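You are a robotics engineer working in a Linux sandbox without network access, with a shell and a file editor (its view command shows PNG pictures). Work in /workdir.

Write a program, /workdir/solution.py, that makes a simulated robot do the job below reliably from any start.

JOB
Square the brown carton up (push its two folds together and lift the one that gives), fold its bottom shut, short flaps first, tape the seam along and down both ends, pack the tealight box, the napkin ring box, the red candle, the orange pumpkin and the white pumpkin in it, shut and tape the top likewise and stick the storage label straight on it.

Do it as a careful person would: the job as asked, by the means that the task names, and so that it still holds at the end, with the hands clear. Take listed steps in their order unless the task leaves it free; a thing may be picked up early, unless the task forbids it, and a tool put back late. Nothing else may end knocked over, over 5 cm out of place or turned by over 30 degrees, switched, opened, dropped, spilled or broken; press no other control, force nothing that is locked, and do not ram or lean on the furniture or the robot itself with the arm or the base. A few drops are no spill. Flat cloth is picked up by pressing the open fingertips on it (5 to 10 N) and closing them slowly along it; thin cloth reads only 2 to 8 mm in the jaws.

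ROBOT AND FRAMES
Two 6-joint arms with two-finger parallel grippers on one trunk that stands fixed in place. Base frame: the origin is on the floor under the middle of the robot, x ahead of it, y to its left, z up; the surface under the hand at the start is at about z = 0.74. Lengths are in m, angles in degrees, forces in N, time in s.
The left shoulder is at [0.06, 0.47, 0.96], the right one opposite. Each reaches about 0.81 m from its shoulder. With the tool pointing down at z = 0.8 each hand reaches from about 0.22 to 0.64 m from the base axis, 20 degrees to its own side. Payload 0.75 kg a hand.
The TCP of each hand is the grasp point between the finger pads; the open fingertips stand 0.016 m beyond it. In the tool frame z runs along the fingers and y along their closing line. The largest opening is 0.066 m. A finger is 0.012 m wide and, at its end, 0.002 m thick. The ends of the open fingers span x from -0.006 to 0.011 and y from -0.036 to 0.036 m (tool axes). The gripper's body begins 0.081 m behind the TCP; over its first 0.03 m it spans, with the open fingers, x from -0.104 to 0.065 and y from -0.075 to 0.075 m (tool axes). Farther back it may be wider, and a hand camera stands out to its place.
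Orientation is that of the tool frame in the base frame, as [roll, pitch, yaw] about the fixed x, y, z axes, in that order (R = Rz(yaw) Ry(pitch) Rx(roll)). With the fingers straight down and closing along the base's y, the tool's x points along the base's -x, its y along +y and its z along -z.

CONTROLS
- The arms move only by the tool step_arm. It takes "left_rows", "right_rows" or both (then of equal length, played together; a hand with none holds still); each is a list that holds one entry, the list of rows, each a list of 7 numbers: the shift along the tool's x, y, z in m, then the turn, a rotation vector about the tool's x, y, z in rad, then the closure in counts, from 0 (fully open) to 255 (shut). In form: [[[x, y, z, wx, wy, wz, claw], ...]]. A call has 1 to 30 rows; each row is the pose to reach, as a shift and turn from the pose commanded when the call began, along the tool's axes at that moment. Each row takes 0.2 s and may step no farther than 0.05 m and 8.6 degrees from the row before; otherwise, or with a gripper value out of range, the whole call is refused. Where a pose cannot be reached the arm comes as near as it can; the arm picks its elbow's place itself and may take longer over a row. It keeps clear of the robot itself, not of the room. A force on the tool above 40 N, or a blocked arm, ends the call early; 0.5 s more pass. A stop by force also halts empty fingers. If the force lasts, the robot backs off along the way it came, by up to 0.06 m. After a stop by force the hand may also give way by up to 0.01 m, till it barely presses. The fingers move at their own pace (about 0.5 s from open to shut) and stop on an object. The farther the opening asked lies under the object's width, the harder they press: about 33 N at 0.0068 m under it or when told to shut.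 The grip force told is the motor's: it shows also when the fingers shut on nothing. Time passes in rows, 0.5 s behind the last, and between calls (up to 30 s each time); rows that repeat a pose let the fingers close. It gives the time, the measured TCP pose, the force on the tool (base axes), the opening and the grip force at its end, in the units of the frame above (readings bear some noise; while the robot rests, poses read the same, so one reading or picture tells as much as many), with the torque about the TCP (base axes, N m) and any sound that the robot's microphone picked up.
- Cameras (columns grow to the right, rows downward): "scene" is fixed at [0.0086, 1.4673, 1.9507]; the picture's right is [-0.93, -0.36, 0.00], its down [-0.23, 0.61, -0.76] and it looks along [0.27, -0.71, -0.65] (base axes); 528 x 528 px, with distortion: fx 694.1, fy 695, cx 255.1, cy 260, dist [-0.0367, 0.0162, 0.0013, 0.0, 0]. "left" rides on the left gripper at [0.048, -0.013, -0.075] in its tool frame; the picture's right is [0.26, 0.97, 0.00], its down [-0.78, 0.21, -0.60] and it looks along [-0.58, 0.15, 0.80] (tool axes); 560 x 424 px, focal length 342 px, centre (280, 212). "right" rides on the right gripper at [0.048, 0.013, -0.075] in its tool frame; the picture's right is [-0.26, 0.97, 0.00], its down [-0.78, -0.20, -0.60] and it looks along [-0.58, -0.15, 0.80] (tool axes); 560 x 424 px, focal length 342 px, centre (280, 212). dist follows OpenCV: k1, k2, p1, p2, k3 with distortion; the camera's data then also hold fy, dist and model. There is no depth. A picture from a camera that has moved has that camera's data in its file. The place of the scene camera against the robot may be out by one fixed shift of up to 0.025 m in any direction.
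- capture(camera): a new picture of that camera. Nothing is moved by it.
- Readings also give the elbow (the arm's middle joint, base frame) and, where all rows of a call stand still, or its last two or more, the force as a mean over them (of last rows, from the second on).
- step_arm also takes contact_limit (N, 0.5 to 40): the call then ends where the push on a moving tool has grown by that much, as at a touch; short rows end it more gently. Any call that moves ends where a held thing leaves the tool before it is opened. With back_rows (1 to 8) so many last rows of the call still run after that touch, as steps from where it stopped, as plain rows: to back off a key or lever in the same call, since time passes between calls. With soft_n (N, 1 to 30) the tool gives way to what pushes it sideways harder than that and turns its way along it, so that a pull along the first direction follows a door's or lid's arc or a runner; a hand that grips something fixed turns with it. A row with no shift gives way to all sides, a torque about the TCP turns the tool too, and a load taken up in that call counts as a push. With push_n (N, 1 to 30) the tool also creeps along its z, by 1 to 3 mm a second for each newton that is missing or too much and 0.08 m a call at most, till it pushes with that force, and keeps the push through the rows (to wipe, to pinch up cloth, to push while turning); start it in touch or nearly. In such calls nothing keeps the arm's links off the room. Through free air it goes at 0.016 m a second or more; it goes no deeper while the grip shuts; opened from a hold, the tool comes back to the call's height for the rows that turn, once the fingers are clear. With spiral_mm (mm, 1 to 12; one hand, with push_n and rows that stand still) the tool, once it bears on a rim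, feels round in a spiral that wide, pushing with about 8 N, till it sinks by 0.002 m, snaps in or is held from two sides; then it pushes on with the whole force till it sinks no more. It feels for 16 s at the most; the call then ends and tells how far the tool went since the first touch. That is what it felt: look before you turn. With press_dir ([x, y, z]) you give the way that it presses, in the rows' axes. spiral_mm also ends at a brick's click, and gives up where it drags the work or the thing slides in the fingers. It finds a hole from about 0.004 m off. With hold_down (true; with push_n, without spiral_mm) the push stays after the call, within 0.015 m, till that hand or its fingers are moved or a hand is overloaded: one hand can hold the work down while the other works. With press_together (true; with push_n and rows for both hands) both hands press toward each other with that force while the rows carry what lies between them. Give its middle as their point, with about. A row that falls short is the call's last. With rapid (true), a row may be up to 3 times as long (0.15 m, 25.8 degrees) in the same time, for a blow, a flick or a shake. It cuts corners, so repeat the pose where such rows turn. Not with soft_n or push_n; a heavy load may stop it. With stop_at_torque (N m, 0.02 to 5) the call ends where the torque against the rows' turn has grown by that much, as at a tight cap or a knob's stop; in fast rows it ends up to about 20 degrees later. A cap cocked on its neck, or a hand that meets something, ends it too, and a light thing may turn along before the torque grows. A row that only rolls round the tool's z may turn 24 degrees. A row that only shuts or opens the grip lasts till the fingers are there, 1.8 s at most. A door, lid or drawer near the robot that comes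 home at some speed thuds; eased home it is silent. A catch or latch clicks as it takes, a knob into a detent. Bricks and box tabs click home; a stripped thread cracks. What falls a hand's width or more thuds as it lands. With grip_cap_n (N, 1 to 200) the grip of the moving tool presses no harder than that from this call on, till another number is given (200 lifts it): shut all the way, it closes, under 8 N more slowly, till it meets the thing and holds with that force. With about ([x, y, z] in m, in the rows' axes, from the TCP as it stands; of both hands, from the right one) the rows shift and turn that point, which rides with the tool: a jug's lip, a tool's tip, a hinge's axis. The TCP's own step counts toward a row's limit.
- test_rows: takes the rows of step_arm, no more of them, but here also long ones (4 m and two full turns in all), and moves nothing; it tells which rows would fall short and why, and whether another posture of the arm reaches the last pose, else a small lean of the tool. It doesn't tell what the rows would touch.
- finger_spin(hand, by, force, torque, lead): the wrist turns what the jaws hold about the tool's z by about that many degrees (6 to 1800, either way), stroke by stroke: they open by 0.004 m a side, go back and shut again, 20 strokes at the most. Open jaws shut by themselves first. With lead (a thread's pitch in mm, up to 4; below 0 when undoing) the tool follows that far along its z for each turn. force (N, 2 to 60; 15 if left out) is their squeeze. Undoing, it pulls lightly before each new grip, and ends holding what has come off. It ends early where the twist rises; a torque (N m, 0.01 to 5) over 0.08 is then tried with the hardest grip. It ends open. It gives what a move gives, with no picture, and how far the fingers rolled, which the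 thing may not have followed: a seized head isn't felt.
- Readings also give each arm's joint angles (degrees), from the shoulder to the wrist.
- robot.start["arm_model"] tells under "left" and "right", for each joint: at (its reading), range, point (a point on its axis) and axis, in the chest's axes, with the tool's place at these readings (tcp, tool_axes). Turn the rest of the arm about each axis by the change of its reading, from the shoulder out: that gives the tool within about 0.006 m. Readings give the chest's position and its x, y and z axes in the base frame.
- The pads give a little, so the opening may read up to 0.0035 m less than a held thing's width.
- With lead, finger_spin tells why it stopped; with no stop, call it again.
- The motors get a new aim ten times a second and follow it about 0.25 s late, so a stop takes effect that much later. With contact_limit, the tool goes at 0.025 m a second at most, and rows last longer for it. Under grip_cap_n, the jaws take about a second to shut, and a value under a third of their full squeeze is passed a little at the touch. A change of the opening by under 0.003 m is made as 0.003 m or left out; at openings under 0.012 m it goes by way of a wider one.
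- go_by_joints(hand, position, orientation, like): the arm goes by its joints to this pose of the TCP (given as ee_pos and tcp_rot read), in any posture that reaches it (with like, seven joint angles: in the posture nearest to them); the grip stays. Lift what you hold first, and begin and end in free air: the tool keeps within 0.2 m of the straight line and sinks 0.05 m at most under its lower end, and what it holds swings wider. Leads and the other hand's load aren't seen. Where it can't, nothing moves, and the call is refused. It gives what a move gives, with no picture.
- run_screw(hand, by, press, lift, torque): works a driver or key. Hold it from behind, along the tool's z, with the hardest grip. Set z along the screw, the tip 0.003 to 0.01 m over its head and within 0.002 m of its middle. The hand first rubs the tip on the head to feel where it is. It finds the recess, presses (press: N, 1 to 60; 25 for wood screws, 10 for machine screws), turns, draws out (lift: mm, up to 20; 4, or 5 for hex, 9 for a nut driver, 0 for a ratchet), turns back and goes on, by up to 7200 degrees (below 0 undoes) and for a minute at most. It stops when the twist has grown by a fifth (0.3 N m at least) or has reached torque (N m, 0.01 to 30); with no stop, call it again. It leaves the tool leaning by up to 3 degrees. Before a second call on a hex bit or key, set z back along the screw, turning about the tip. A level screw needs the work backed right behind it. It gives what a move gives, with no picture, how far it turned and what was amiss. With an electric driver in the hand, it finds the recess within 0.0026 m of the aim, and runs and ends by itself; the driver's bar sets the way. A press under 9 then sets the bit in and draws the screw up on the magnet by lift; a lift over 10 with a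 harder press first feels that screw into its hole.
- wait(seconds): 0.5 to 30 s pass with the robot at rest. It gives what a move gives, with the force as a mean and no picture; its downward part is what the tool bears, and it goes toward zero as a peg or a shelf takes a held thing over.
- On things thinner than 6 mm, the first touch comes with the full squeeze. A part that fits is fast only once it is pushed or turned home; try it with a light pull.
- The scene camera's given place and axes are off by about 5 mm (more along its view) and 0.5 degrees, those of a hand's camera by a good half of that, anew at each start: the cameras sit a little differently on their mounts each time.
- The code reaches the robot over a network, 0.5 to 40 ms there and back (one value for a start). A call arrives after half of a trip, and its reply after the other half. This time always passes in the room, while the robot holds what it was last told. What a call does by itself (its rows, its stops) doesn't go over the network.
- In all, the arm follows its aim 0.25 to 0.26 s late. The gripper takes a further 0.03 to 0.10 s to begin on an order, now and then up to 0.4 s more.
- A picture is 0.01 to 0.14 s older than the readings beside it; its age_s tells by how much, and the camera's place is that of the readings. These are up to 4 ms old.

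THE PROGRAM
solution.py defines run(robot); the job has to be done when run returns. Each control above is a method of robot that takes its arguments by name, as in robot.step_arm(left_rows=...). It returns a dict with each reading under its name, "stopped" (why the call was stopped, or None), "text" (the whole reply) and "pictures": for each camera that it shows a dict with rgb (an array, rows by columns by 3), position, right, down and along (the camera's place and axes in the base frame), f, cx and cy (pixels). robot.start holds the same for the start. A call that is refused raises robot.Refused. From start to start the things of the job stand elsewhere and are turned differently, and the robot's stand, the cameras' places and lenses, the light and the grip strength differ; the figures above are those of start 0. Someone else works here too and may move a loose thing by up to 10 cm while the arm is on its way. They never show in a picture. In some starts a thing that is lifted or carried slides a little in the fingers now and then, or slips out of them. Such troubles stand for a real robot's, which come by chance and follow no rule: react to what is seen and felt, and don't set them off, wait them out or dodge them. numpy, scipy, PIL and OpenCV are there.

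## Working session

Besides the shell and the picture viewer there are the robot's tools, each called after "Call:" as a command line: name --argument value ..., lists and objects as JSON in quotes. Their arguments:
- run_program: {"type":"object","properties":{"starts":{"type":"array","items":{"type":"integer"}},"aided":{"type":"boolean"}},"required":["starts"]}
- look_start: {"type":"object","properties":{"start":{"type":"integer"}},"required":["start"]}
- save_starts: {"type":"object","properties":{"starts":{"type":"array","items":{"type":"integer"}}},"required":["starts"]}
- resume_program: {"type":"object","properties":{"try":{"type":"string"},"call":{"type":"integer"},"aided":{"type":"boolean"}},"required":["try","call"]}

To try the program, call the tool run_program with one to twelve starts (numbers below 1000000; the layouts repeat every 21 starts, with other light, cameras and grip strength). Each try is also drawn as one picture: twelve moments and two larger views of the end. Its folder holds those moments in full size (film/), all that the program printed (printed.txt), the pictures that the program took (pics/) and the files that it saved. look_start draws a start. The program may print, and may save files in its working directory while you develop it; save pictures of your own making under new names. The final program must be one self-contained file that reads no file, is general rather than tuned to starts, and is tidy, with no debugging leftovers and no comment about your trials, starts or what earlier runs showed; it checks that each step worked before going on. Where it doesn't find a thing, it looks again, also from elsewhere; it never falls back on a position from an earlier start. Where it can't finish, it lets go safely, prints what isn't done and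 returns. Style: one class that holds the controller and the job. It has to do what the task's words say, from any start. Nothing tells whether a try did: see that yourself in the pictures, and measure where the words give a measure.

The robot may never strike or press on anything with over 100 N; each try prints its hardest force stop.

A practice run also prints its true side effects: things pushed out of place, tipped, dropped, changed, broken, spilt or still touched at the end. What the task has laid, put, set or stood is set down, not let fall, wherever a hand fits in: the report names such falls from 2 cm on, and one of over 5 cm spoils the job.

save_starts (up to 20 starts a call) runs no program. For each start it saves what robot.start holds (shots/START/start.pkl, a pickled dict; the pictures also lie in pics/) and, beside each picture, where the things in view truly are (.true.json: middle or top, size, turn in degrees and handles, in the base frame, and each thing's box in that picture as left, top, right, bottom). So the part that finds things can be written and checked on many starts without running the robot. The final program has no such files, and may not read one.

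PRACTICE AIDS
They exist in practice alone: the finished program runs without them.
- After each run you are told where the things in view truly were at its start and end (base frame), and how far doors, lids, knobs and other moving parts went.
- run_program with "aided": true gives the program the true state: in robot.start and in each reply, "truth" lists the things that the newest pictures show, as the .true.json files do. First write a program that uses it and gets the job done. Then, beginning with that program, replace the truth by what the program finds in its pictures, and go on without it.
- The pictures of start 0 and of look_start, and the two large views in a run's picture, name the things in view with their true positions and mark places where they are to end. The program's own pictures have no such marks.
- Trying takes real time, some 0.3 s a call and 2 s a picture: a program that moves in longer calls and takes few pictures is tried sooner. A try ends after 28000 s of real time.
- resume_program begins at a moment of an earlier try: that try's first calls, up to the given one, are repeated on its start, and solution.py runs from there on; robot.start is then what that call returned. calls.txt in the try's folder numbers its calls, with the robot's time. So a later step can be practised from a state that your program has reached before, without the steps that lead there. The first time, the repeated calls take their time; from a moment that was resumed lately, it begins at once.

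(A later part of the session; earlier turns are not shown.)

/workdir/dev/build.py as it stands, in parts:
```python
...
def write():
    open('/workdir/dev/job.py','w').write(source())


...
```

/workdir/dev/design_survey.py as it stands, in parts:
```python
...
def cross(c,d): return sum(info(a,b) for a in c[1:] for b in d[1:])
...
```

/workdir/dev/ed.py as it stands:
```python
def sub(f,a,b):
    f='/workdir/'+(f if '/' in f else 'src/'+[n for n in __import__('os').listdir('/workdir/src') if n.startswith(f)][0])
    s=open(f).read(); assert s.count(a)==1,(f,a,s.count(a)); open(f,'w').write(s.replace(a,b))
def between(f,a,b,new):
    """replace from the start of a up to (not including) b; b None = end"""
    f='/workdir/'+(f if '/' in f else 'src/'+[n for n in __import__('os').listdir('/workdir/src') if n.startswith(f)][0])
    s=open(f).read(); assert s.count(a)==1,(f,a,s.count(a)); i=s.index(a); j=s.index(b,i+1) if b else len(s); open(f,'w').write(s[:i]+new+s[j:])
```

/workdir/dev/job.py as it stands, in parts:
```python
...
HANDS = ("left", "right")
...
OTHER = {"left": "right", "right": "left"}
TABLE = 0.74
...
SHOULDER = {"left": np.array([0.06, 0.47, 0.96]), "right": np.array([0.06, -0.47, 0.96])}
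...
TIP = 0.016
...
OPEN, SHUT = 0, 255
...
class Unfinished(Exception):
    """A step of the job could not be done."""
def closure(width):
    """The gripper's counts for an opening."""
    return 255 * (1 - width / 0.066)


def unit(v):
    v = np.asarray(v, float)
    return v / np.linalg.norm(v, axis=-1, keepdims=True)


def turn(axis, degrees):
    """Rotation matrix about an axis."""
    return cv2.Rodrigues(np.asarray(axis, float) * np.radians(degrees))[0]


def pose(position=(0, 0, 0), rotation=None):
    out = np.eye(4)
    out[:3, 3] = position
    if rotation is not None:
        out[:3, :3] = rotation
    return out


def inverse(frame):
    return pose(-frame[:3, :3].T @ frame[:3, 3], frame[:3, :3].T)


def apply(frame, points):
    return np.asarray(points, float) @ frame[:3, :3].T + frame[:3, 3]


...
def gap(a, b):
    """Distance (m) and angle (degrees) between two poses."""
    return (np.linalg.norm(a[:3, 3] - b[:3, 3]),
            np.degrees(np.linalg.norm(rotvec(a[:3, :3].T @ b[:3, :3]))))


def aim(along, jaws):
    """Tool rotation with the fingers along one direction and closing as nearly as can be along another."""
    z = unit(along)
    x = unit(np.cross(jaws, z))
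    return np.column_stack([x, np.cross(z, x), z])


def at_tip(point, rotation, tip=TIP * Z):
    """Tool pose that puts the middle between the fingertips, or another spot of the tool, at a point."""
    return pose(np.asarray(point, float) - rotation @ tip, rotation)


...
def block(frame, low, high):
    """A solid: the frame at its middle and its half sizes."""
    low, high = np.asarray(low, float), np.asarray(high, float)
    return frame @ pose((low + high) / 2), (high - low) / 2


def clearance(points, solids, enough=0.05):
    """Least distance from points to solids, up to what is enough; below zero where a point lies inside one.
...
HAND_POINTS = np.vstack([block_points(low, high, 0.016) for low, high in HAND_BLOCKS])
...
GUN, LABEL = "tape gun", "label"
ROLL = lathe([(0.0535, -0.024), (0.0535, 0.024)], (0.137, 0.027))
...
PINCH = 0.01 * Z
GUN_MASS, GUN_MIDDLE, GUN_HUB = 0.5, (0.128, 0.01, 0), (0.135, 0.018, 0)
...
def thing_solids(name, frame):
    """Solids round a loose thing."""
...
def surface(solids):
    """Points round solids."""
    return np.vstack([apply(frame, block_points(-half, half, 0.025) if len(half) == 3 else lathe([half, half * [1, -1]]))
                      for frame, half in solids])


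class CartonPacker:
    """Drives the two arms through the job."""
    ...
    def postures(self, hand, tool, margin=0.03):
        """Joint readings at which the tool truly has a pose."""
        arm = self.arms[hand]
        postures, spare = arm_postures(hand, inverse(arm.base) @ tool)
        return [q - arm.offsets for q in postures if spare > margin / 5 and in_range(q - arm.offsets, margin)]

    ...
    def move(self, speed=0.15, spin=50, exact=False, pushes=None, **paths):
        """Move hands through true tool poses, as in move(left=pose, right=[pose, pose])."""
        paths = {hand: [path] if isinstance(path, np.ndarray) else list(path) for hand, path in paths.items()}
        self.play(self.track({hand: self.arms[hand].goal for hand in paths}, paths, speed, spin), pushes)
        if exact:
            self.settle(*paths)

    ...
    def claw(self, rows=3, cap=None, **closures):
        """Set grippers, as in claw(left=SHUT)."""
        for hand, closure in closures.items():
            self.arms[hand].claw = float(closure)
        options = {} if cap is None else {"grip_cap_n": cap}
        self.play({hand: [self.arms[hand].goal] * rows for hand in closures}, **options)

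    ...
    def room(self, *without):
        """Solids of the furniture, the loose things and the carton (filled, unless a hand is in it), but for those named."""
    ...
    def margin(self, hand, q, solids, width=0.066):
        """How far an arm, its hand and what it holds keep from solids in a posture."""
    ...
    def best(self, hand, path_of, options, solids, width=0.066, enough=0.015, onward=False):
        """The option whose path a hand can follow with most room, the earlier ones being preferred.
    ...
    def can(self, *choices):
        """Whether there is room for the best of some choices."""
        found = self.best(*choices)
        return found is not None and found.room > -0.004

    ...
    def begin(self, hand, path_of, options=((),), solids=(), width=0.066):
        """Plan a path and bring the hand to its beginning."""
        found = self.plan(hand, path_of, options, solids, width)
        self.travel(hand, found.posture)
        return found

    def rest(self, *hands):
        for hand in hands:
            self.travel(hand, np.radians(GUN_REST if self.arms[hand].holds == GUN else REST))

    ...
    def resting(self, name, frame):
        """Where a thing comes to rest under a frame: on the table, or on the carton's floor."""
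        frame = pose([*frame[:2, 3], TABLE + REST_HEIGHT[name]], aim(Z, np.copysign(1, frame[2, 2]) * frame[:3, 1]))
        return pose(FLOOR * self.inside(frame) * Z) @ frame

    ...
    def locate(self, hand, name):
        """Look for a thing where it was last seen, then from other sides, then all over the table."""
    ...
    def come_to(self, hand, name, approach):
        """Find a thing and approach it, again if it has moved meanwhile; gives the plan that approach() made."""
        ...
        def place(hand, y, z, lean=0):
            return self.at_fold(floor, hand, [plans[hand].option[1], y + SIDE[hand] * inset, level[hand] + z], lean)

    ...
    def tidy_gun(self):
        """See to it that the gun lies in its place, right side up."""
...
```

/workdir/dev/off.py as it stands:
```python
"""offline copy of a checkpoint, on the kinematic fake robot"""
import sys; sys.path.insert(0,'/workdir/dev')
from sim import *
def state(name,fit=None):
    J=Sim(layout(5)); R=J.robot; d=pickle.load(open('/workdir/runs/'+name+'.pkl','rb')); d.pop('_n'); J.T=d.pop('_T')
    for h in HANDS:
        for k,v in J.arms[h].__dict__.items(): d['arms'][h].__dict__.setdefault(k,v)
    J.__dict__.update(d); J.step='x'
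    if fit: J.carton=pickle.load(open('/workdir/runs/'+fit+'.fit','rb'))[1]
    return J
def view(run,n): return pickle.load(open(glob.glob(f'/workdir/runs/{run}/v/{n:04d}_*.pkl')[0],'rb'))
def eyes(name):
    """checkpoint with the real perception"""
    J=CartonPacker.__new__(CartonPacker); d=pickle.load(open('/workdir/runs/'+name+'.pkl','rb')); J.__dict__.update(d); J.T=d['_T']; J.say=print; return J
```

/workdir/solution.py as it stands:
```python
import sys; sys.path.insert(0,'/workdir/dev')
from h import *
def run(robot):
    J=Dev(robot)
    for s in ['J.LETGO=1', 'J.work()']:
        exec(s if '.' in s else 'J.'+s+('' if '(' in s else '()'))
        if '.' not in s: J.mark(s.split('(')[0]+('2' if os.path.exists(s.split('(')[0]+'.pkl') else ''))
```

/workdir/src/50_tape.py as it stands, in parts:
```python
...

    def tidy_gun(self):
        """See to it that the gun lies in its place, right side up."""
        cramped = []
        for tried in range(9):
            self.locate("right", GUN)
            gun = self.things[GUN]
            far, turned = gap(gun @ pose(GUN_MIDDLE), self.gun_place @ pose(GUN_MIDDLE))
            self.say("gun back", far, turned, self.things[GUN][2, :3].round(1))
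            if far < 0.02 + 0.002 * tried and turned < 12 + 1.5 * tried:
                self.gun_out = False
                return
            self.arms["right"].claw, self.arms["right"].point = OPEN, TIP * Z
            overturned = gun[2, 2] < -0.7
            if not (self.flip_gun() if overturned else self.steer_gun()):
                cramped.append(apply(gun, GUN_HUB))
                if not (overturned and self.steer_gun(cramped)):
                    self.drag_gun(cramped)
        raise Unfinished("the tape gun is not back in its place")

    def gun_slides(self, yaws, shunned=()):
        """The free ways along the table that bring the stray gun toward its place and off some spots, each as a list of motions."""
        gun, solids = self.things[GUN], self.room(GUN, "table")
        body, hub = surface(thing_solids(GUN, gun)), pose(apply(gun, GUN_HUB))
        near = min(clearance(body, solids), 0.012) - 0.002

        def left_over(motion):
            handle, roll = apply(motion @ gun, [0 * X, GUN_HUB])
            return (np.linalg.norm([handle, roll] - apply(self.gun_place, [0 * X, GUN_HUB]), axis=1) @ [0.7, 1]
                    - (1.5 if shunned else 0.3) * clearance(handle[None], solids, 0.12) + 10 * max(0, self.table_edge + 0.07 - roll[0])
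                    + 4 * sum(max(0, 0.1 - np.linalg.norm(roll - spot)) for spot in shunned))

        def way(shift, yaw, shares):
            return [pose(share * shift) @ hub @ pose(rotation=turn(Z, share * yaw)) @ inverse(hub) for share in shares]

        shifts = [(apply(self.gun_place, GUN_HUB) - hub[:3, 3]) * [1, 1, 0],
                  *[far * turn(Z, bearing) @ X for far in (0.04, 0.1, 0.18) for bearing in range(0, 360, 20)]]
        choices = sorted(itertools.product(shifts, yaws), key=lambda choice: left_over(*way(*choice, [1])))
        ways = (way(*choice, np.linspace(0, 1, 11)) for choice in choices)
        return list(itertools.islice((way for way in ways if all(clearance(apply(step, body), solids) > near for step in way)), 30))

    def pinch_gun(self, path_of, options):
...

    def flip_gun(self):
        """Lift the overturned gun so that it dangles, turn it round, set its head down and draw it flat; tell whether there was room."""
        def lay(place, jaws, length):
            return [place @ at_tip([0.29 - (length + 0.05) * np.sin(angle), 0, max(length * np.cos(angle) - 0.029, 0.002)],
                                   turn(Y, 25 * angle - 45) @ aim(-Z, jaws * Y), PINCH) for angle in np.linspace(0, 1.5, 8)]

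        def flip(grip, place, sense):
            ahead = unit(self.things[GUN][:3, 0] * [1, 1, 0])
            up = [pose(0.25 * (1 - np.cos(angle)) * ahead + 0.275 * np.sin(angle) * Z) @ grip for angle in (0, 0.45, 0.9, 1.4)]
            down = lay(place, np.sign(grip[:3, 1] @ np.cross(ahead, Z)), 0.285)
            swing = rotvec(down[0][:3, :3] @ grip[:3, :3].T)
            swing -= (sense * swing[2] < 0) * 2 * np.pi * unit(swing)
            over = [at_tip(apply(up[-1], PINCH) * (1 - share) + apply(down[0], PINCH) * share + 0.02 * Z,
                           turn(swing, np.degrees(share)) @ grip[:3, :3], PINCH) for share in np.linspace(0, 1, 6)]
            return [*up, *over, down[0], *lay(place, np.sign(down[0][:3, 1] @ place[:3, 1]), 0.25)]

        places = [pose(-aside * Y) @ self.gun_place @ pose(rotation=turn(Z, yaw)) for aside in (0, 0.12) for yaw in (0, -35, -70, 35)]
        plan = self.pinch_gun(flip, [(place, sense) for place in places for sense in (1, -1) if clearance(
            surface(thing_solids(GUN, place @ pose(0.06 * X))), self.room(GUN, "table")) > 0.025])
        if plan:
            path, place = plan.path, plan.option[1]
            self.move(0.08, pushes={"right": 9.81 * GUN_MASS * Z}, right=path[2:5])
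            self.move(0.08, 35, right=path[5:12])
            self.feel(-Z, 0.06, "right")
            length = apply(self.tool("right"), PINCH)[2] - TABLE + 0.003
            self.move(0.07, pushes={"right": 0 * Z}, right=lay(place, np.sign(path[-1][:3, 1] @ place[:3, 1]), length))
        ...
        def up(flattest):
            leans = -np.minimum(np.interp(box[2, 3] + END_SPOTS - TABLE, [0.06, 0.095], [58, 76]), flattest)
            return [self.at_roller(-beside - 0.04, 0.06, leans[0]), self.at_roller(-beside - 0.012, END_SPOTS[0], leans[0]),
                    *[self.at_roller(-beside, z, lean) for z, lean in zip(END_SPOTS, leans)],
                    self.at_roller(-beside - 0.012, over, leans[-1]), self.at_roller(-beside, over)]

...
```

View /workdir/runs/106_start41/film.png

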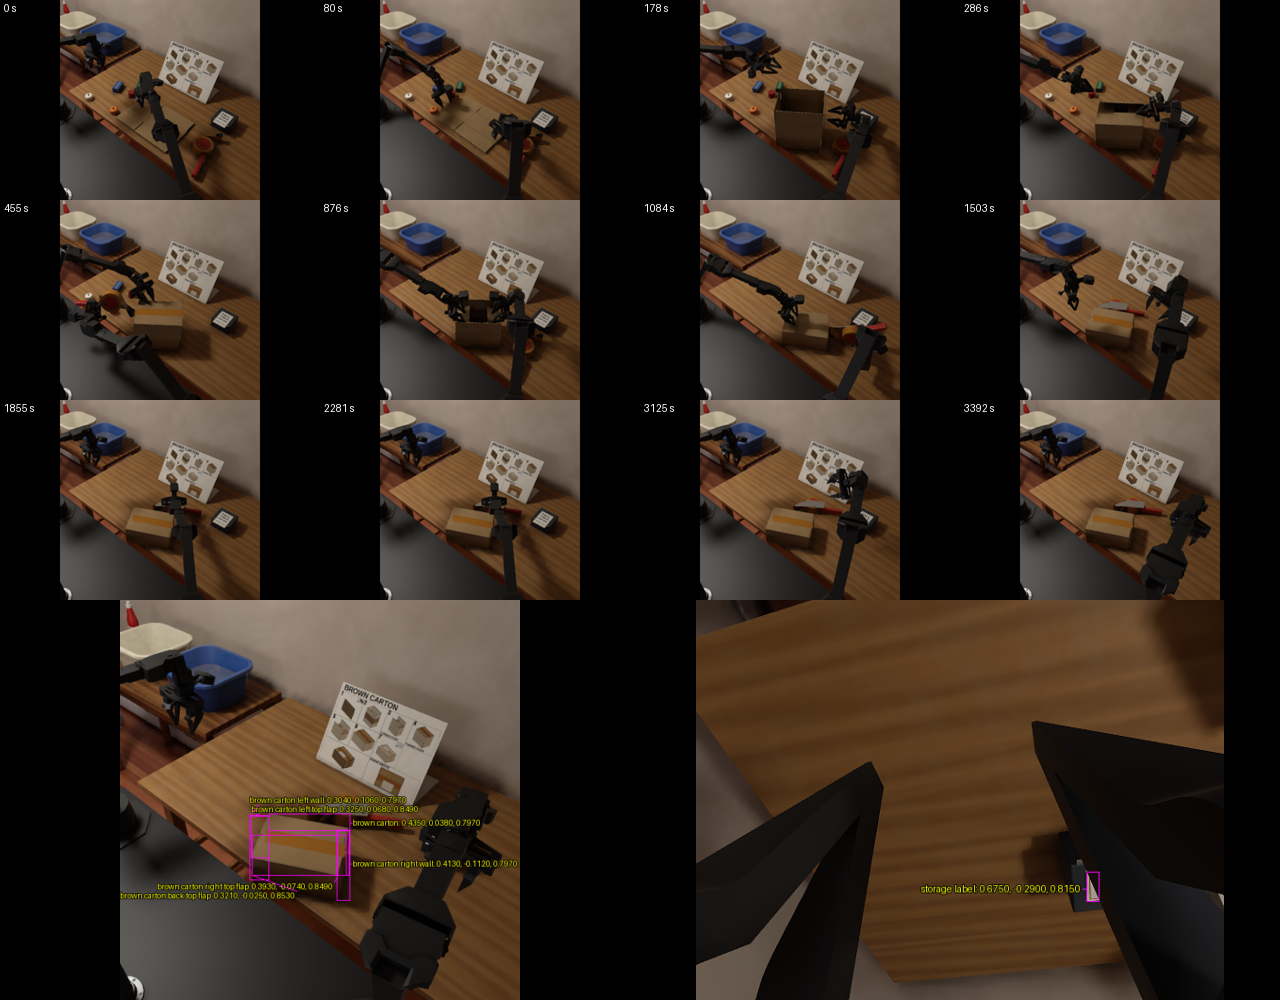

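```bash
cd /workdir/dev; cat > x_b.py <<'EOF'
"""stray gun anywhere near the carton (also behind it)"""
from off import *
import time
rng=np.random.default_rng(int(sys.argv[1]))
def case(ck,f=None,lie=None):
    J=state(ck); J.gun_place=J.things[GUN]; J.gun_out=True; t=time.time(); J.rest(*HANDS)
    J.carton.upper[:]=90
    while f is None:
        lie=rng.choice([0,1,1,2,3,4]); c=np.array([rng.uniform(.33,.6),rng.uniform(-.15,.25),TABLE]); f=pose(c,turn(Z,rng.uniform(0,360)))@pose([-.128,0,0])@GUN_LIES[lie]
        if not(clearance(surface(thing_solids(GUN,f)),J.room(GUN,'table'))>0 and c[0]>J.table_edge+.03 and np.linalg.norm((c-J.carton.frame[:3,3])[:2])>.12): f=None
    J.things[GUN]=f; log=[]
    J.recognise=lambda *a: True; J.look=lambda h: None; J.locate=lambda h,n: CartonPacker.locate(J,h,n)
    J.come_to=lambda h,n,a: a(); J.fake_width=.022
    def where():
        g=J.things[GUN]; return '(%.2f,%.2f,%d)'%(*apply(g,GUN_HUB)[:2],np.degrees(np.arctan2(g[1,0],g[0,0])))
    J.say=lambda *a: log.append(where() if a[0]=='gun back' else f'{a[1][0]}.{a[2]}{len(a[3])}:{a[4]}' if a[0]=='plan' else '')
    try: J.tidy_gun(); r='ok'
    except Unfinished as e: r=str(e)
    print(ck[9:11],ck[-1],'lie',lie,'box',J.carton.frame[:2,3].round(2),*[l for l in log if l][:17],r,round(time.time()-t),flush=True)
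if len(sys.argv)==2:
    case('107_start41/fold_long_flaps2',pose([.52,.03,TABLE],turn(Z,117))@pose([-.128,0,0])@GUN_LIES[1],1)
for s in sys.argv[2:]:
    for st in ('fold_long_flaps','fold_long_flaps2'):
        for k in range(2): case(f'107_start{s}/{st}')
EOF
timeout 500 python3 x_b.py 1
```

```text
41 2 lie 1 box [ 0.38 -0.04] (0.53,0.04,117) l.drag3:2 (0.63,0.08,117) l.drag3:50 (0.55,0.14,117) l.drag3:26 (0.45,0.14,117) l.drag3:23 (0.50,0.23,117) l.drag3:50 (0.60,0.23,117) l.drag3:15 (0.68,0.17,116) l.drag3:50 (0.69,0.26,117) l.drag3:50 (0.62,0.33,116) the tape gun is not back in its place 25
```

```bash
cd /workdir/dev; cp ../src/50_tape.py /tmp/50_old.py; cat > _e.py <<'EOF'
from ed import *
between('50','    def tidy_gun(self):','    def flip_gun(self):','''    def tidy_gun(self):
        """See to it that the gun lies in its place, right side up."""
        cramped = []
        for tried in range(9):
            self.locate("right", GUN)
            gun = self.things[GUN]
            far, turned = gap(gun @ pose(GUN_MIDDLE), self.gun_place @ pose(GUN_MIDDLE))
            self.say("gun back", far, turned, self.things[GUN][2, :3].round(1))
            if far < 0.02 + 0.002 * tried and turned < 12 + 1.5 * tried:
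                self.gun_out = False
                return
            for arm in self.arms.values():
                arm.claw, arm.point = OPEN, TIP * Z
            overturned = gun[2, 2] < -0.7
            if not (self.flip_gun() if overturned else self.steer_gun("right")):
                cramped += [apply(gun, GUN_HUB)] * int(far < 0.2 or tried > 5)
                if not ((overturned and self.steer_gun("right", cramped)) or self.steer_gun("left", cramped)):
                    self.drag_gun(cramped)
                self.rest("left")
        raise Unfinished("the tape gun is not back in its place")

    def gun_slides(self, yaws, shunned=()):
        """The free ways along the table that bring the stray gun toward its place and off some spots, each as a list of motions.

        From the left half of the table it has to go round behind the carton.
        """
        gun, solids = self.things[GUN], self.room(GUN, "table")
        body, hub = surface(thing_solids(GUN, gun)), pose(apply(gun, GUN_HUB))
        near = min(clearance(body, solids), 0.012) - 0.002
        homes, behind = apply(self.gun_place, [0 * X, GUN_HUB]), np.array([*self.carton.frame[:2, 3], hub[2, 3]]) + 0.17 * X

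        def left_over(motion):
            handle, roll = apply(motion @ gun, [0 * X, GUN_HUB])
            detour = np.linalg.norm([roll - behind, behind - homes[1], roll - homes[1]], axis=1) @ [2, 2, -2] * (roll[1] > behind[1])
            return (np.linalg.norm([handle, roll] - homes, axis=1) @ [0.7, 1] + detour
                    - (1.5 if shunned else 0.3) * clearance(handle[None], solids, 0.12) + 10 * max(0, self.table_edge + 0.07 - roll[0])
                    + 4 * sum(max(0, 0.1 - np.linalg.norm(roll - spot)) for spot in shunned))

        def way(shift, yaw, shares):
            return [pose(share * shifts[shift]) @ hub @ pose(rotation=turn(Z, share * yaw)) @ inverse(hub) for share in shares]

        shifts = [(homes[1] - hub[:3, 3]) * [1, 1, 0], *[far * turn(Z, bearing) @ X for far in (0.04, 0.1, 0.18) for bearing in range(0, 360, 20)]]
        ways = {}
        for shift, yaw in sorted(itertools.product(range(len(shifts)), yaws), key=lambda choice: left_over(*way(*choice, [1]))):
            if len(ways) < 60 and not any(shift == other and abs(yaw - taken) < 1.5 * len(ways) for other, taken in ways):
                motions = way(shift, yaw, np.linspace(0, 1, 11))
                if all(clearance(apply(motion, body), solids) > near for motion in motions[::-1]):
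                    ways[shift, yaw] = motions
        return list(ways.values())

    def pinch_gun(self, hand, path_of, options, tilts=(0,)):
        """Pinch the stray gun's handle from above, if there is room for that and for one of some paths on; gives the plan."""
        def grip_of(tilt, jaws, pitch):
            across = unit(np.cross(self.things[GUN][:3, 0], Z))
            spot = np.maximum(apply(self.things[GUN], 0.01 * X), [-1, -1, TABLE + 0.025 + abs(tilt) / 5000])
            return at_tip(spot, turn(np.cross(Z, across), tilt) @ turn(across, pitch) @ aim(-Z, jaws * across), PINCH)

        def pinch(stance, *option):
            path = path_of(grip_of(*stance), *option)
            return [path[0] @ pose(-0.07 * Z), *path, path[-1] @ pose(-0.07 * Z)]

        stances = [stance for stance in itertools.product(tilts, (1, -1), (0, 25, -25, 45, -45))
                   if clearance(apply(grip_of(*stance), HAND_POINTS), thing_solids(GUN, self.things[GUN])) > 0.012
                   and any(self.margin(hand, q, self.room(GUN), 0.05) > 0.007 for q in self.postures(hand, grip_of(*stance)))]
        choices = hand, pinch, [(stance, *option) for option in options for stance in stances[:10]], self.room(GUN), 0.05
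        found = self.best(*choices)
        if found is None or found.room < 0.007:
            return None
        self.rest(OTHER[hand])
        found = self.come_to(hand, GUN, lambda: self.begin(*choices))
        self.claw(**{hand: closure(0.05)})
        self.move(0.05, exact=True, **{hand: found.path[1]})
        self.claw(6, 18, **{hand: SHUT})
        if not 0.017 < self.arms[hand].width < 0.036:
            raise Unfinished("the fingers miss the tape gun's handle")
        return found

    def steer_gun(self, hand, shunned=()):
        """Slide the stray gun toward its place by its handle, and tip it over there if it stands on edge; tell whether there was room."""
        def steer(grip, way):
            gun = way[-1] @ self.things[GUN]
            foot = pose([*apply(gun, np.subtract(GUN_HUB, 0.024 * Z))[:2], TABLE])
            tilts = [foot @ pose(rotation=turn(np.cross(gun[:3, 2], Z), tilt)) @ inverse(foot) @ way[-1] for tilt in (22, 44)]
            return [motion @ grip for motion in way + tilts * int(abs(gun[2, 2]) < 0.5)]

        ways = [(way,) for way in self.gun_slides(range(-200, 201, 5), shunned)]
        plan = self.pinch_gun(hand, steer, ways) or self.pinch_gun(hand, steer, ways, (22, -22))
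        if plan:
            self.move(0.07, 35, **{hand: [*plan.path[2:-1], plan.path[-2]]})
            self.things[GUN] = self.resting(GUN, plan.path[-2] @ inverse(plan.path[1]) @ self.things[GUN])
            self.claw(3, 200, **{hand: closure(0.05)})
            self.move(**{hand: plan.path[-1]})
        return bool(plan)

    def drag_gun(self, shunned):
        """Press on the stray gun's roll with the hand that reaches it, and drag it toward its place."""
        gun, solids, ways = self.things[GUN], self.room(GUN, "table"), self.gun_slides([0], shunned)[:30]
        hub, flat = apply(gun, GUN_HUB), abs(gun[2, 2]) > 0.7
        hub[2] = hub[2] + 0.024 if flat else apply(gun, ROLL)[:, 2].max()

        def drag(hand, motion, lean, jaws):
            across = unit(np.cross(SHOULDER[hand] - hub, Z))
            start = at_tip(hub, turn(across, -lean) @ aim(-Z, turn(Z, jaws) @ across))
            return [pose(0.05 * Z) @ start, start, motion @ start, pose(0.05 * Z) @ motion @ start]

        stances = [*itertools.product((10, 30, 50), (0, 180)), *itertools.product([0], (45, -45, 90, -90, 135, -135))]
        options = {hand: [(hand, way[-1], *stance) for way in ways for stance in stances] for hand in HANDS}
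        solids.append(block(gun, [-0.047, -0.01, -0.014], [0.04, 0.01, 0.014]))
        hand = "right" if self.can("right", drag, options["right"], solids) else "left"
        self.rest(OTHER[hand])
        self.arms[hand].claw = closure(0.05 if flat else 0.02)
        path = self.begin(hand, drag, options[hand], solids).path
        self.move(0.04, **{hand: path[1]})
        pull = 4 * unit((path[2] - path[1])[:3, 3] + 0.01 * Z) - 8 * Z
        for stage, push in ((1, -8 * Z), (1, pull), (2, pull), (2, pull), (2, 0 * Z), (3, 0 * Z)):
            self.move(0.05, pushes={hand: push}, **{hand: [path[stage]] * 2})
        self.things[GUN] = path[2] @ inverse(path[1]) @ gun

''')
sub('50','plan = self.pinch_gun(flip, [','plan = self.pinch_gun("right", flip, [')
import build; build.write()
EOF
cat ed.py; python3 _e.py; grep -n "def flip_gun" ../src/50_tape.py; timeout 200 python3 x_b.py 1;  (timeout 500 python3 x_b.py 1 41 43 44 > /tmp/b1.txt &  timeout 500 python3 x_b.py 2 45 46 48 > /tmp/b2.txt; wait; cat /tmp/b1.txt /tmp/b2.txt)
```

```text
def sub(f,a,b):
    f='/workdir/'+(f if '/' in f else 'src/'+[n for n in __import__('os').listdir('/workdir/src') if n.startswith(f)][0])
    s=open(f).read(); assert s.count(a)==1,(f,a,s.count(a)); open(f,'w').write(s.replace(a,b))
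def between(f,a,b,new):
    """replace from the start of a up to (not including) b; b None = end"""
    f='/workdir/'+(f if '/' in f else 'src/'+[n for n in __import__('os').listdir('/workdir/src') if n.startswith(f)][0])
    s=open(f).read(); assert s.count(a)==1,(f,a,s.count(a)); i=s.index(a); j=s.index(b,i+1) if b else len(s); open(f,'w').write(s[:i]+new+s[j:])
187:    def flip_gun(self):
41 2 lie 1 box [ 0.38 -0.04] (0.53,0.04,117) r.pinch1:11 (0.55,-0.04,87) r.pinch1:19 (0.64,-0.20,12) r.pinch1:23 (0.47,-0.26,56) r.pinch1:23 (0.45,-0.31,11) ok 21
41 s lie 1 box [ 0.37 -0.06] (0.46,-0.15,-88) the left hand has no room for its drag 8
41 s lie 1 box [ 0.37 -0.06] (0.54,0.08,99) l.drag3:15 (0.55,0.04,99) l.drag3:18 (0.58,0.01,99) l.drag3:18 (0.55,0.04,99) l.drag3:18 (0.58,0.01,99) l.drag3:18 (0.55,0.04,99) l.drag3:18 (0.58,0.01,99) l.drag3:26 (0.63,0.10,99) l.drag3:32 (0.53,0.10,99) the tape gun is not back in its place 62
41 2 lie 1 box [ 0.38 -0.04] (0.39,0.20,-176) l.pinch1:16 (0.46,0.15,123) l.pinch1:19 (0.55,0.18,73) l.pinch1:20 (0.52,0.16,83) l.pinch1:20 (0.55,0.18,73) l.pinch1:20 (0.52,0.16,83) l.pinch1:20 (0.55,0.18,73) l.pinch1:20 (0.47,0.12,138) l.pinch1:20 (0.46,0.22,118) the tape gun is not back in its place 51
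41 2 lie 1 box [ 0.38 -0.04] (0.56,0.22,169) l.drag3:50 (0.54,0.12,169) l.drag3:47 (0.57,0.10,169) l.drag3:49 (0.59,0.06,169) r.drag3:-1 (0.61,0.03,169) r.drag3:-1 (0.59,0.06,169) r.drag3:-1 (0.61,0.03,169) r.drag3:-1 (0.59,0.06,169) r.drag3:-1 (0.61,0.03,169) the tape gun is not back in its place 51
43 s lie 1 box [ 0.38 -0.06] (0.57,-0.03,77) r.pinch1:12 (0.58,-0.19,42) r.pinch1:23 (0.46,-0.35,32) r.pinch1:23 (0.46,-0.35,7) ok 14
43 s lie 3 box [ 0.38 -0.06] (0.51,0.17,-13) l.pinch1:12 (0.43,0.03,-82) the left hand has no room for its drag 35
43 2 lie 4 box [ 0.38 -0.04] (0.51,0.18,152) l.pinch1:50 (0.54,0.08,-153) l.drag3:18 (0.57,0.05,-153) l.drag3:28 (0.61,0.04,-153) r.drag3:-1 (0.70,-0.12,-153) r.drag3:31 (0.72,-0.15,-153) r.drag3:17 (0.75,-0.18,-153) r.drag3:16 (0.70,-0.09,-153) r.drag3:24 (0.68,-0.06,-153) the tape gun is not back in its place 46
43 2 lie 1 box [ 0.38 -0.04] (0.53,0.21,-122) l.pinch1:19 (0.60,0.05,-57) l.pinch1:17 (0.58,-0.05,-72) l.pinch1:17 (0.59,-0.09,-82) the left hand has no reach for its drag 37
44 s lie 3 box [ 0.43 -0.09] (0.52,0.11,155) l.drag3:18 (0.60,0.05,155) l.drag3:23 (0.57,0.07,155) l.drag3:19 (0.59,0.04,155) l.drag3:20 (0.62,0.07,155) l.drag3:21 (0.60,0.03,155) l.drag3:24 (0.58,0.07,155) l.drag3:23 (0.60,0.03,155) l.drag3:24 (0.65,0.12,155) the tape gun is not back in its place 52
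44 s lie 1 box [ 0.43 -0.09] (0.55,0.09,-68) l.pinch1:18 (0.63,0.01,-73) l.pinch1:22 (0.63,-0.03,-78) l.pinch1:22 (0.70,0.04,-53) l.pinch1:22 (0.65,-0.05,-68) the left hand has no reach for its drag 51
44 2 lie 4 box [ 0.4  -0.02] (0.59,0.18,-145) l.pinch1:50 (0.55,0.09,-161) l.drag3:27 (0.57,0.12,-161) l.drag3:26 (0.58,0.08,-161) l.drag3:23 (0.60,0.05,-161) l.drag3:24 (0.58,0.08,-161) l.drag3:23 (0.60,0.05,-161) l.drag3:24 (0.55,0.13,-161) l.pinch1:11 (0.47,0.20,128) the tape gun is not back in its place 44
44 2 lie 3 box [ 0.4  -0.02] (0.57,0.13,-179) l.drag3:45 (0.57,0.09,-179) r.drag3:-2 (0.60,0.06,-179) r.drag3:3 (0.62,0.03,-179) r.drag3:4 (0.60,0.06,-179) r.drag3:3 (0.62,0.03,-179) r.drag3:4 (0.60,0.06,-179) r.drag3:3 (0.62,0.03,-179) r.drag3:4 (0.65,0.00,-179) the tape gun is not back in its place 39
45 s lie 2 box [ 0.38 -0.06] (0.58,0.03,-110) l.drag3:34 (0.56,0.07,-110) the left hand has no reach for its drag 21
45 s lie 2 box [ 0.38 -0.06] (0.52,0.03,-36) l.drag3:-2 (0.55,0.00,-36) l.drag3:0 (0.53,0.04,-36) l.drag3:3 (0.56,0.01,-36) l.drag3:6 (0.59,-0.01,-36) l.drag3:16 (0.63,-0.03,-36) l.drag3:15 (0.59,-0.01,-36) l.drag3:16 (0.63,-0.01,-36) r.drag3:-2 (0.72,-0.17,-36) the tape gun is not back in its place 95
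45 2 lie 0 box [ 0.38 -0.04] (0.33,0.20,35) r.drag3:-3 (0.37,0.22,35) l.pinch1:13 (0.51,0.10,-44) l.pinch1:15 (0.60,-0.06,-79) r.drag3:-3 (0.63,-0.23,-79) r.pinch1:11 (0.46,-0.39,80) r.pinch1:23 (0.46,-0.39,5) ok 59
45 2 lie 2 box [ 0.38 -0.04] (0.58,0.15,-153) l.drag3:50 (0.57,0.11,-153) l.drag3:50 (0.59,0.07,-153) l.drag3:50 (0.56,0.10,-153) l.drag3:50 (0.59,0.07,-153) l.drag3:50 (0.56,0.10,-153) l.drag3:50 (0.59,0.07,-153) l.drag3:50 (0.54,0.16,-153) l.pinch1:13 (0.65,0.22,-3) the tape gun is not back in its place 41
46 s lie 1 box [ 0.36 -0.06] (0.39,0.21,-77) l.drag3:17 (0.40,0.17,-77) the left hand has no reach for its drag 15
46 s lie 4 box [ 0.36 -0.06] (0.52,-0.17,66) r.pinch1:45 (0.42,-0.35,75) r.pinch1:23 (0.44,-0.34,10) ok 6
46 2 lie 0 box [ 0.37 -0.04] (0.53,0.22,-47) l.pinch1:23 (0.56,0.04,-57) l.pinch1:19 (0.59,-0.14,-82) l.pinch1:12 (0.55,-0.15,-87) l.pinch1:8 (0.56,-0.11,-77) l.pinch1:8 (0.55,-0.15,-87) l.pinch1:8 (0.56,-0.11,-77) l.pinch1:8 (0.66,-0.11,-67) l.pinch1:17 (0.61,-0.02,-62) the tape gun is not back in its place 79
46 2 lie 4 box [ 0.37 -0.04] (0.52,0.14,146) l.pinch1:50 (0.59,0.04,-154) r.drag3:1 (0.62,0.02,-154) r.drag3:5 (0.71,-0.14,-154) r.drag3:50 (0.73,-0.17,-154) r.drag3:50 (0.71,-0.14,-154) r.drag3:50 (0.73,-0.17,-154) r.drag3:40 (0.68,-0.09,-154) r.drag3:19 (0.66,-0.05,-154) the tape gun is not back in its place 42
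48 s lie 3 box [ 0.38 -0.06] (0.60,0.09,-11) l.pinch1:15 (0.49,0.11,-120) l.pinch1:19 (0.58,-0.04,-65) l.pinch1:16 (0.59,-0.14,-80) r.drag3:-1 (0.57,-0.18,-80) r.drag3:4 (0.59,-0.21,-80) r.drag3:26 (0.61,-0.18,-80) r.drag3:20 (0.64,-0.15,-80) r.drag3:21 (0.66,-0.12,-80) the tape gun is not back in its place 70
48 s lie 3 box [ 0.38 -0.06] (0.57,0.07,-103) l.pinch1:12 (0.51,-0.03,-117) the left hand has no room for its drag 28
```

```bash
cd /workdir/dev; ls -d ../runs/101_start* | sed 's/.*start//' | tr '\n' ' '; (timeout 570 python3 x_t.py 3 21 22 23 24 25 > /tmp/b1.txt &  timeout 570 python3 x_t.py 4 26 27 28 29 30 34 35 37 39 > /tmp/b2.txt; wait; cat /tmp/b1.txt /tmp/b2.txt | cut -c1-230)
```

```text
21 23 25 26 29 34 35 37 39 40 21 s 0 [ 0.36 -0.35] yaw 172 0.20/161 pinch1:17 0.06/23 pinch1:19 0.00/1 ok 6
21 s 1 [ 0.53 -0.57] yaw 140 0.31/177 pinch2:19 0.20/35 pinch1:20 0.00/0 ok 4
21 s 0 [ 0.47 -0.35] yaw -148 0.12/159 pinch1:20 0.00/25 pinch1:19 0.00/0 ok 6
21 2 3 [ 0.52 -0.45] yaw 0 0.20/94 pinch1:15 0.07/20 pinch1:19 0.00/0 ok 5
21 2 0 [ 0.41 -0.43] yaw -38 0.20/50 pinch1:18 0.00/0 ok 2
21 2 4 [ 0.49 -0.32] yaw -81 0.06/98 pinch1:38 0.02/75 pinch1:20 0.00/0 ok 5
23 s 1 [ 0.52 -0.39] yaw 32 0.06/179 pinch2:18 0.08/34 pinch1:25 0.00/0 ok 3
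23 s 0 [0.51 0.  ] yaw 74 0.46/63 the left hand has no room for its drag 10
23 s 0 [ 0.55 -0.35] yaw -86 0.11/97 pinch1:22 0.03/7 pinch1:23 0.00/2 ok 6
25 s 3 [ 0.57 -0.58] yaw -54 0.26/118 pinch1:15 0.07/19 pinch1:23 0.00/0 ok 4
25 s 2 [ 0.46 -0.55] yaw -108 0.20/134 pinch1:11 0.11/85 pinch1:23 0.00/0 ok 18
25 s 1 [ 0.58 -0.51] yaw -53 0.21/178 pinch2:16 0.08/34 pinch1:24 0.00/0 ok 3
25 2 4 [ 0.59 -0.1 ] yaw -75 0.35/96 pinch1:12 0.26/8 drag3:15 0.18/8 pinch1:22 0.00/21 pinch1:23 0.00/1 ok 18
25 2 2 [ 0.34 -0.39] yaw 30 0.09/92 pinch1:13 0.06/18 pinch1:23 0.00/1 ok 6
25 2 1 [ 0.41 -0.31] yaw -54 0.05/178 drag3:50 0.07/178 pinch2:19 0.08/35 pinch1:26 0.00/0 ok 7
26 s 4 [ 0.49 -0.39] yaw -71 0.12/94 pinch1:44 0.01/67 pinch1:23 0.00/2 ok 3
26 s 1 [ 0.51 -0.56] yaw 179 0.11/177 pinch2:16 0.08/34 pinch1:25 0.00/0 ok 2
26 s 4 [ 0.46 -0.3 ] yaw -14 0.18/92 pinch1:27 0.01/68 pinch1:23 0.00/1 ok 4
26 2 4 [ 0.39 -0.28] yaw -129 0.22/120 pinch1:20 0.01/68 pinch1:23 0.00/1 ok 4
26 2 1 [ 0.58 -0.24] yaw 96 0.26/177 pinch1:15 0.09/25 pinch1:23 0.00/0 ok 6
26 2 2 [ 0.45 -0.4 ] yaw 61 0.06/103 pinch1:10 0.06/65 pinch1:23 0.00/0 ok 22
29 s 0 [ 0.53 -0.62] yaw -30 0.22/52 pinch1:23 0.00/2 ok 2
29 s 1 [ 0.39 -0.3 ] yaw 25 0.12/179 pinch2:19 0.08/35 pinch1:24 0.00/0 ok 2
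29 s 3 [ 0.5  -0.39] yaw 179 0.08/150 drag3:50 0.05/150 pinch1:15 0.07/20 pinch1:20 0.00/0 ok 12
29 2 4 [ 0.5  -0.25] yaw -137 0.23/131 pinch1:50 0.01/51 pinch1:23 0.00/1 ok 4
29 2 1 [ 0.35 -0.49] yaw 25 0.12/179 pinch2:19 0.08/35 pinch1:26 0.00/0 ok 2
29 2 2 [ 0.46 -0.57] yaw -119 0.15/146 pinch1:11 0.06/4 pinch1:23 0.00/0 ok 16
34 s 1 [ 0.46 -0.3 ] yaw -144 0.06/177 pinch2:19 0.15/69 pinch1:25 0.00/0 ok 2
34 s 0 [ 0.49 -0.58] yaw 52 0.25/25 pinch1:23 0.00/19 pinch1:23 0.00/0 ok 4
34 s 4 [ 0.52 -0.42] yaw -88 0.10/107 pinch1:50 0.02/38 pinch1:23 0.00/1 ok 4
34 2 2 [ 0.41 -0.45] yaw 149 0.11/144 pinch1:10 0.05/67 pinch1:23 0.00/2 ok 20
34 2 4 [ 0.33 -0.45] yaw -179 0.12/164 pinch1:50 0.01/67 pinch1:23 0.00/2 ok 3
34 2 4 [ 0.5  -0.31] yaw 40 0.05/105 pinch1:50 0.01/67 pinch1:23 0.00/2 ok 3
35 s 2 [0.57 0.03] yaw -60 0.44/105 pinch1:9 0.42/59 pinch1:19 0.34/89 pinch1:17 0.33/79 pinch1:17 0.36/69 pinch1:17 0.33/79 pinch1:17 0.36/69 pinch1:19 0.38/74 pinch1:18 0.47/54 the tape gun is not back in its place 107
35 s 1 [ 0.54 -0.59] yaw -21 0.24/179 pinch2:15 0.08/35 pinch1:25 0.00/0 ok 8
35 s 4 [ 0.59 -0.49] yaw -167 0.23/143 pinch1:50 0.01/67 pinch1:23 0.00/2 ok 3
37 s 1 [ 0.57 -0.36] yaw 115 0.23/177 pinch2:19 0.12/0 pinch1:15 0.00/0 ok 4
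37 s 2 [ 0.43 -0.45] yaw 172 0.28/178 pinch1:11 0.14/143 pinch1:23 0.01/41 pinch1:23 0.00/21 pinch1:23 0.00/21 pinch1:23 0.00/21 pinch1:23 0.00/21 pinch1:23 0.00/21 ok 30
37 s 4 [ 0.44 -0.56] yaw 13 0.40/105 pinch1:31 0.01/96 pinch1:23 0.00/21 pinch1:23 0.00/21 pinch1:23 0.00/21 pinch1:23 0.00/21 pinch1:23 0.00/21 pinch1:23 0.00/21 ok 28
37 2 0 [ 0.53 -0.56] yaw -135 0.40/134 pinch1:17 0.00/10 ok 3
37 2 1 [ 0.58 -0.3 ] yaw -30 0.19/179 pinch1:16 0.05/4 pinch1:17 0.00/5 ok 6
37 2 3 [ 0.57 -0.45] yaw -64 0.29/116 pinch1:15 0.07/12 pinch1:17 0.00/2 ok 5
39 s 0 [ 0.39 -0.32] yaw 50 0.21/62 pinch1:23 0.00/2 ok 2
39 s 4 [0.54 0.05] yaw -103 0.61/97 drag3:-9 0.57/97 drag3:-9 0.54/97 drag3:-9 0.57/97 drag3:-9 0.54/97 drag3:-9 0.57/97 drag3:-9 0.54/97 pinch1:27 0.61/6 drag3:16 0.58/6 the tape gun is not back in its place 74
39 s 4 [ 0.41 -0.28] yaw -21 0.27/96 pinch1:16 0.01/65 pinch1:23 0.00/0 ok 4
39 2 3 [ 0.4  -0.47] yaw 90 0.09/114 pinch1:15 0.07/21 pinch1:23 0.00/1 ok 3
39 2 4 [ 0.5  -0.51] yaw -106 0.07/98 pinch1:50 0.01/68 pinch1:23 0.00/1 ok 3
39 2 1 [ 0.56 -0.48] yaw -26 0.08/179 pinch2:16 0.00/0 ok 1
```

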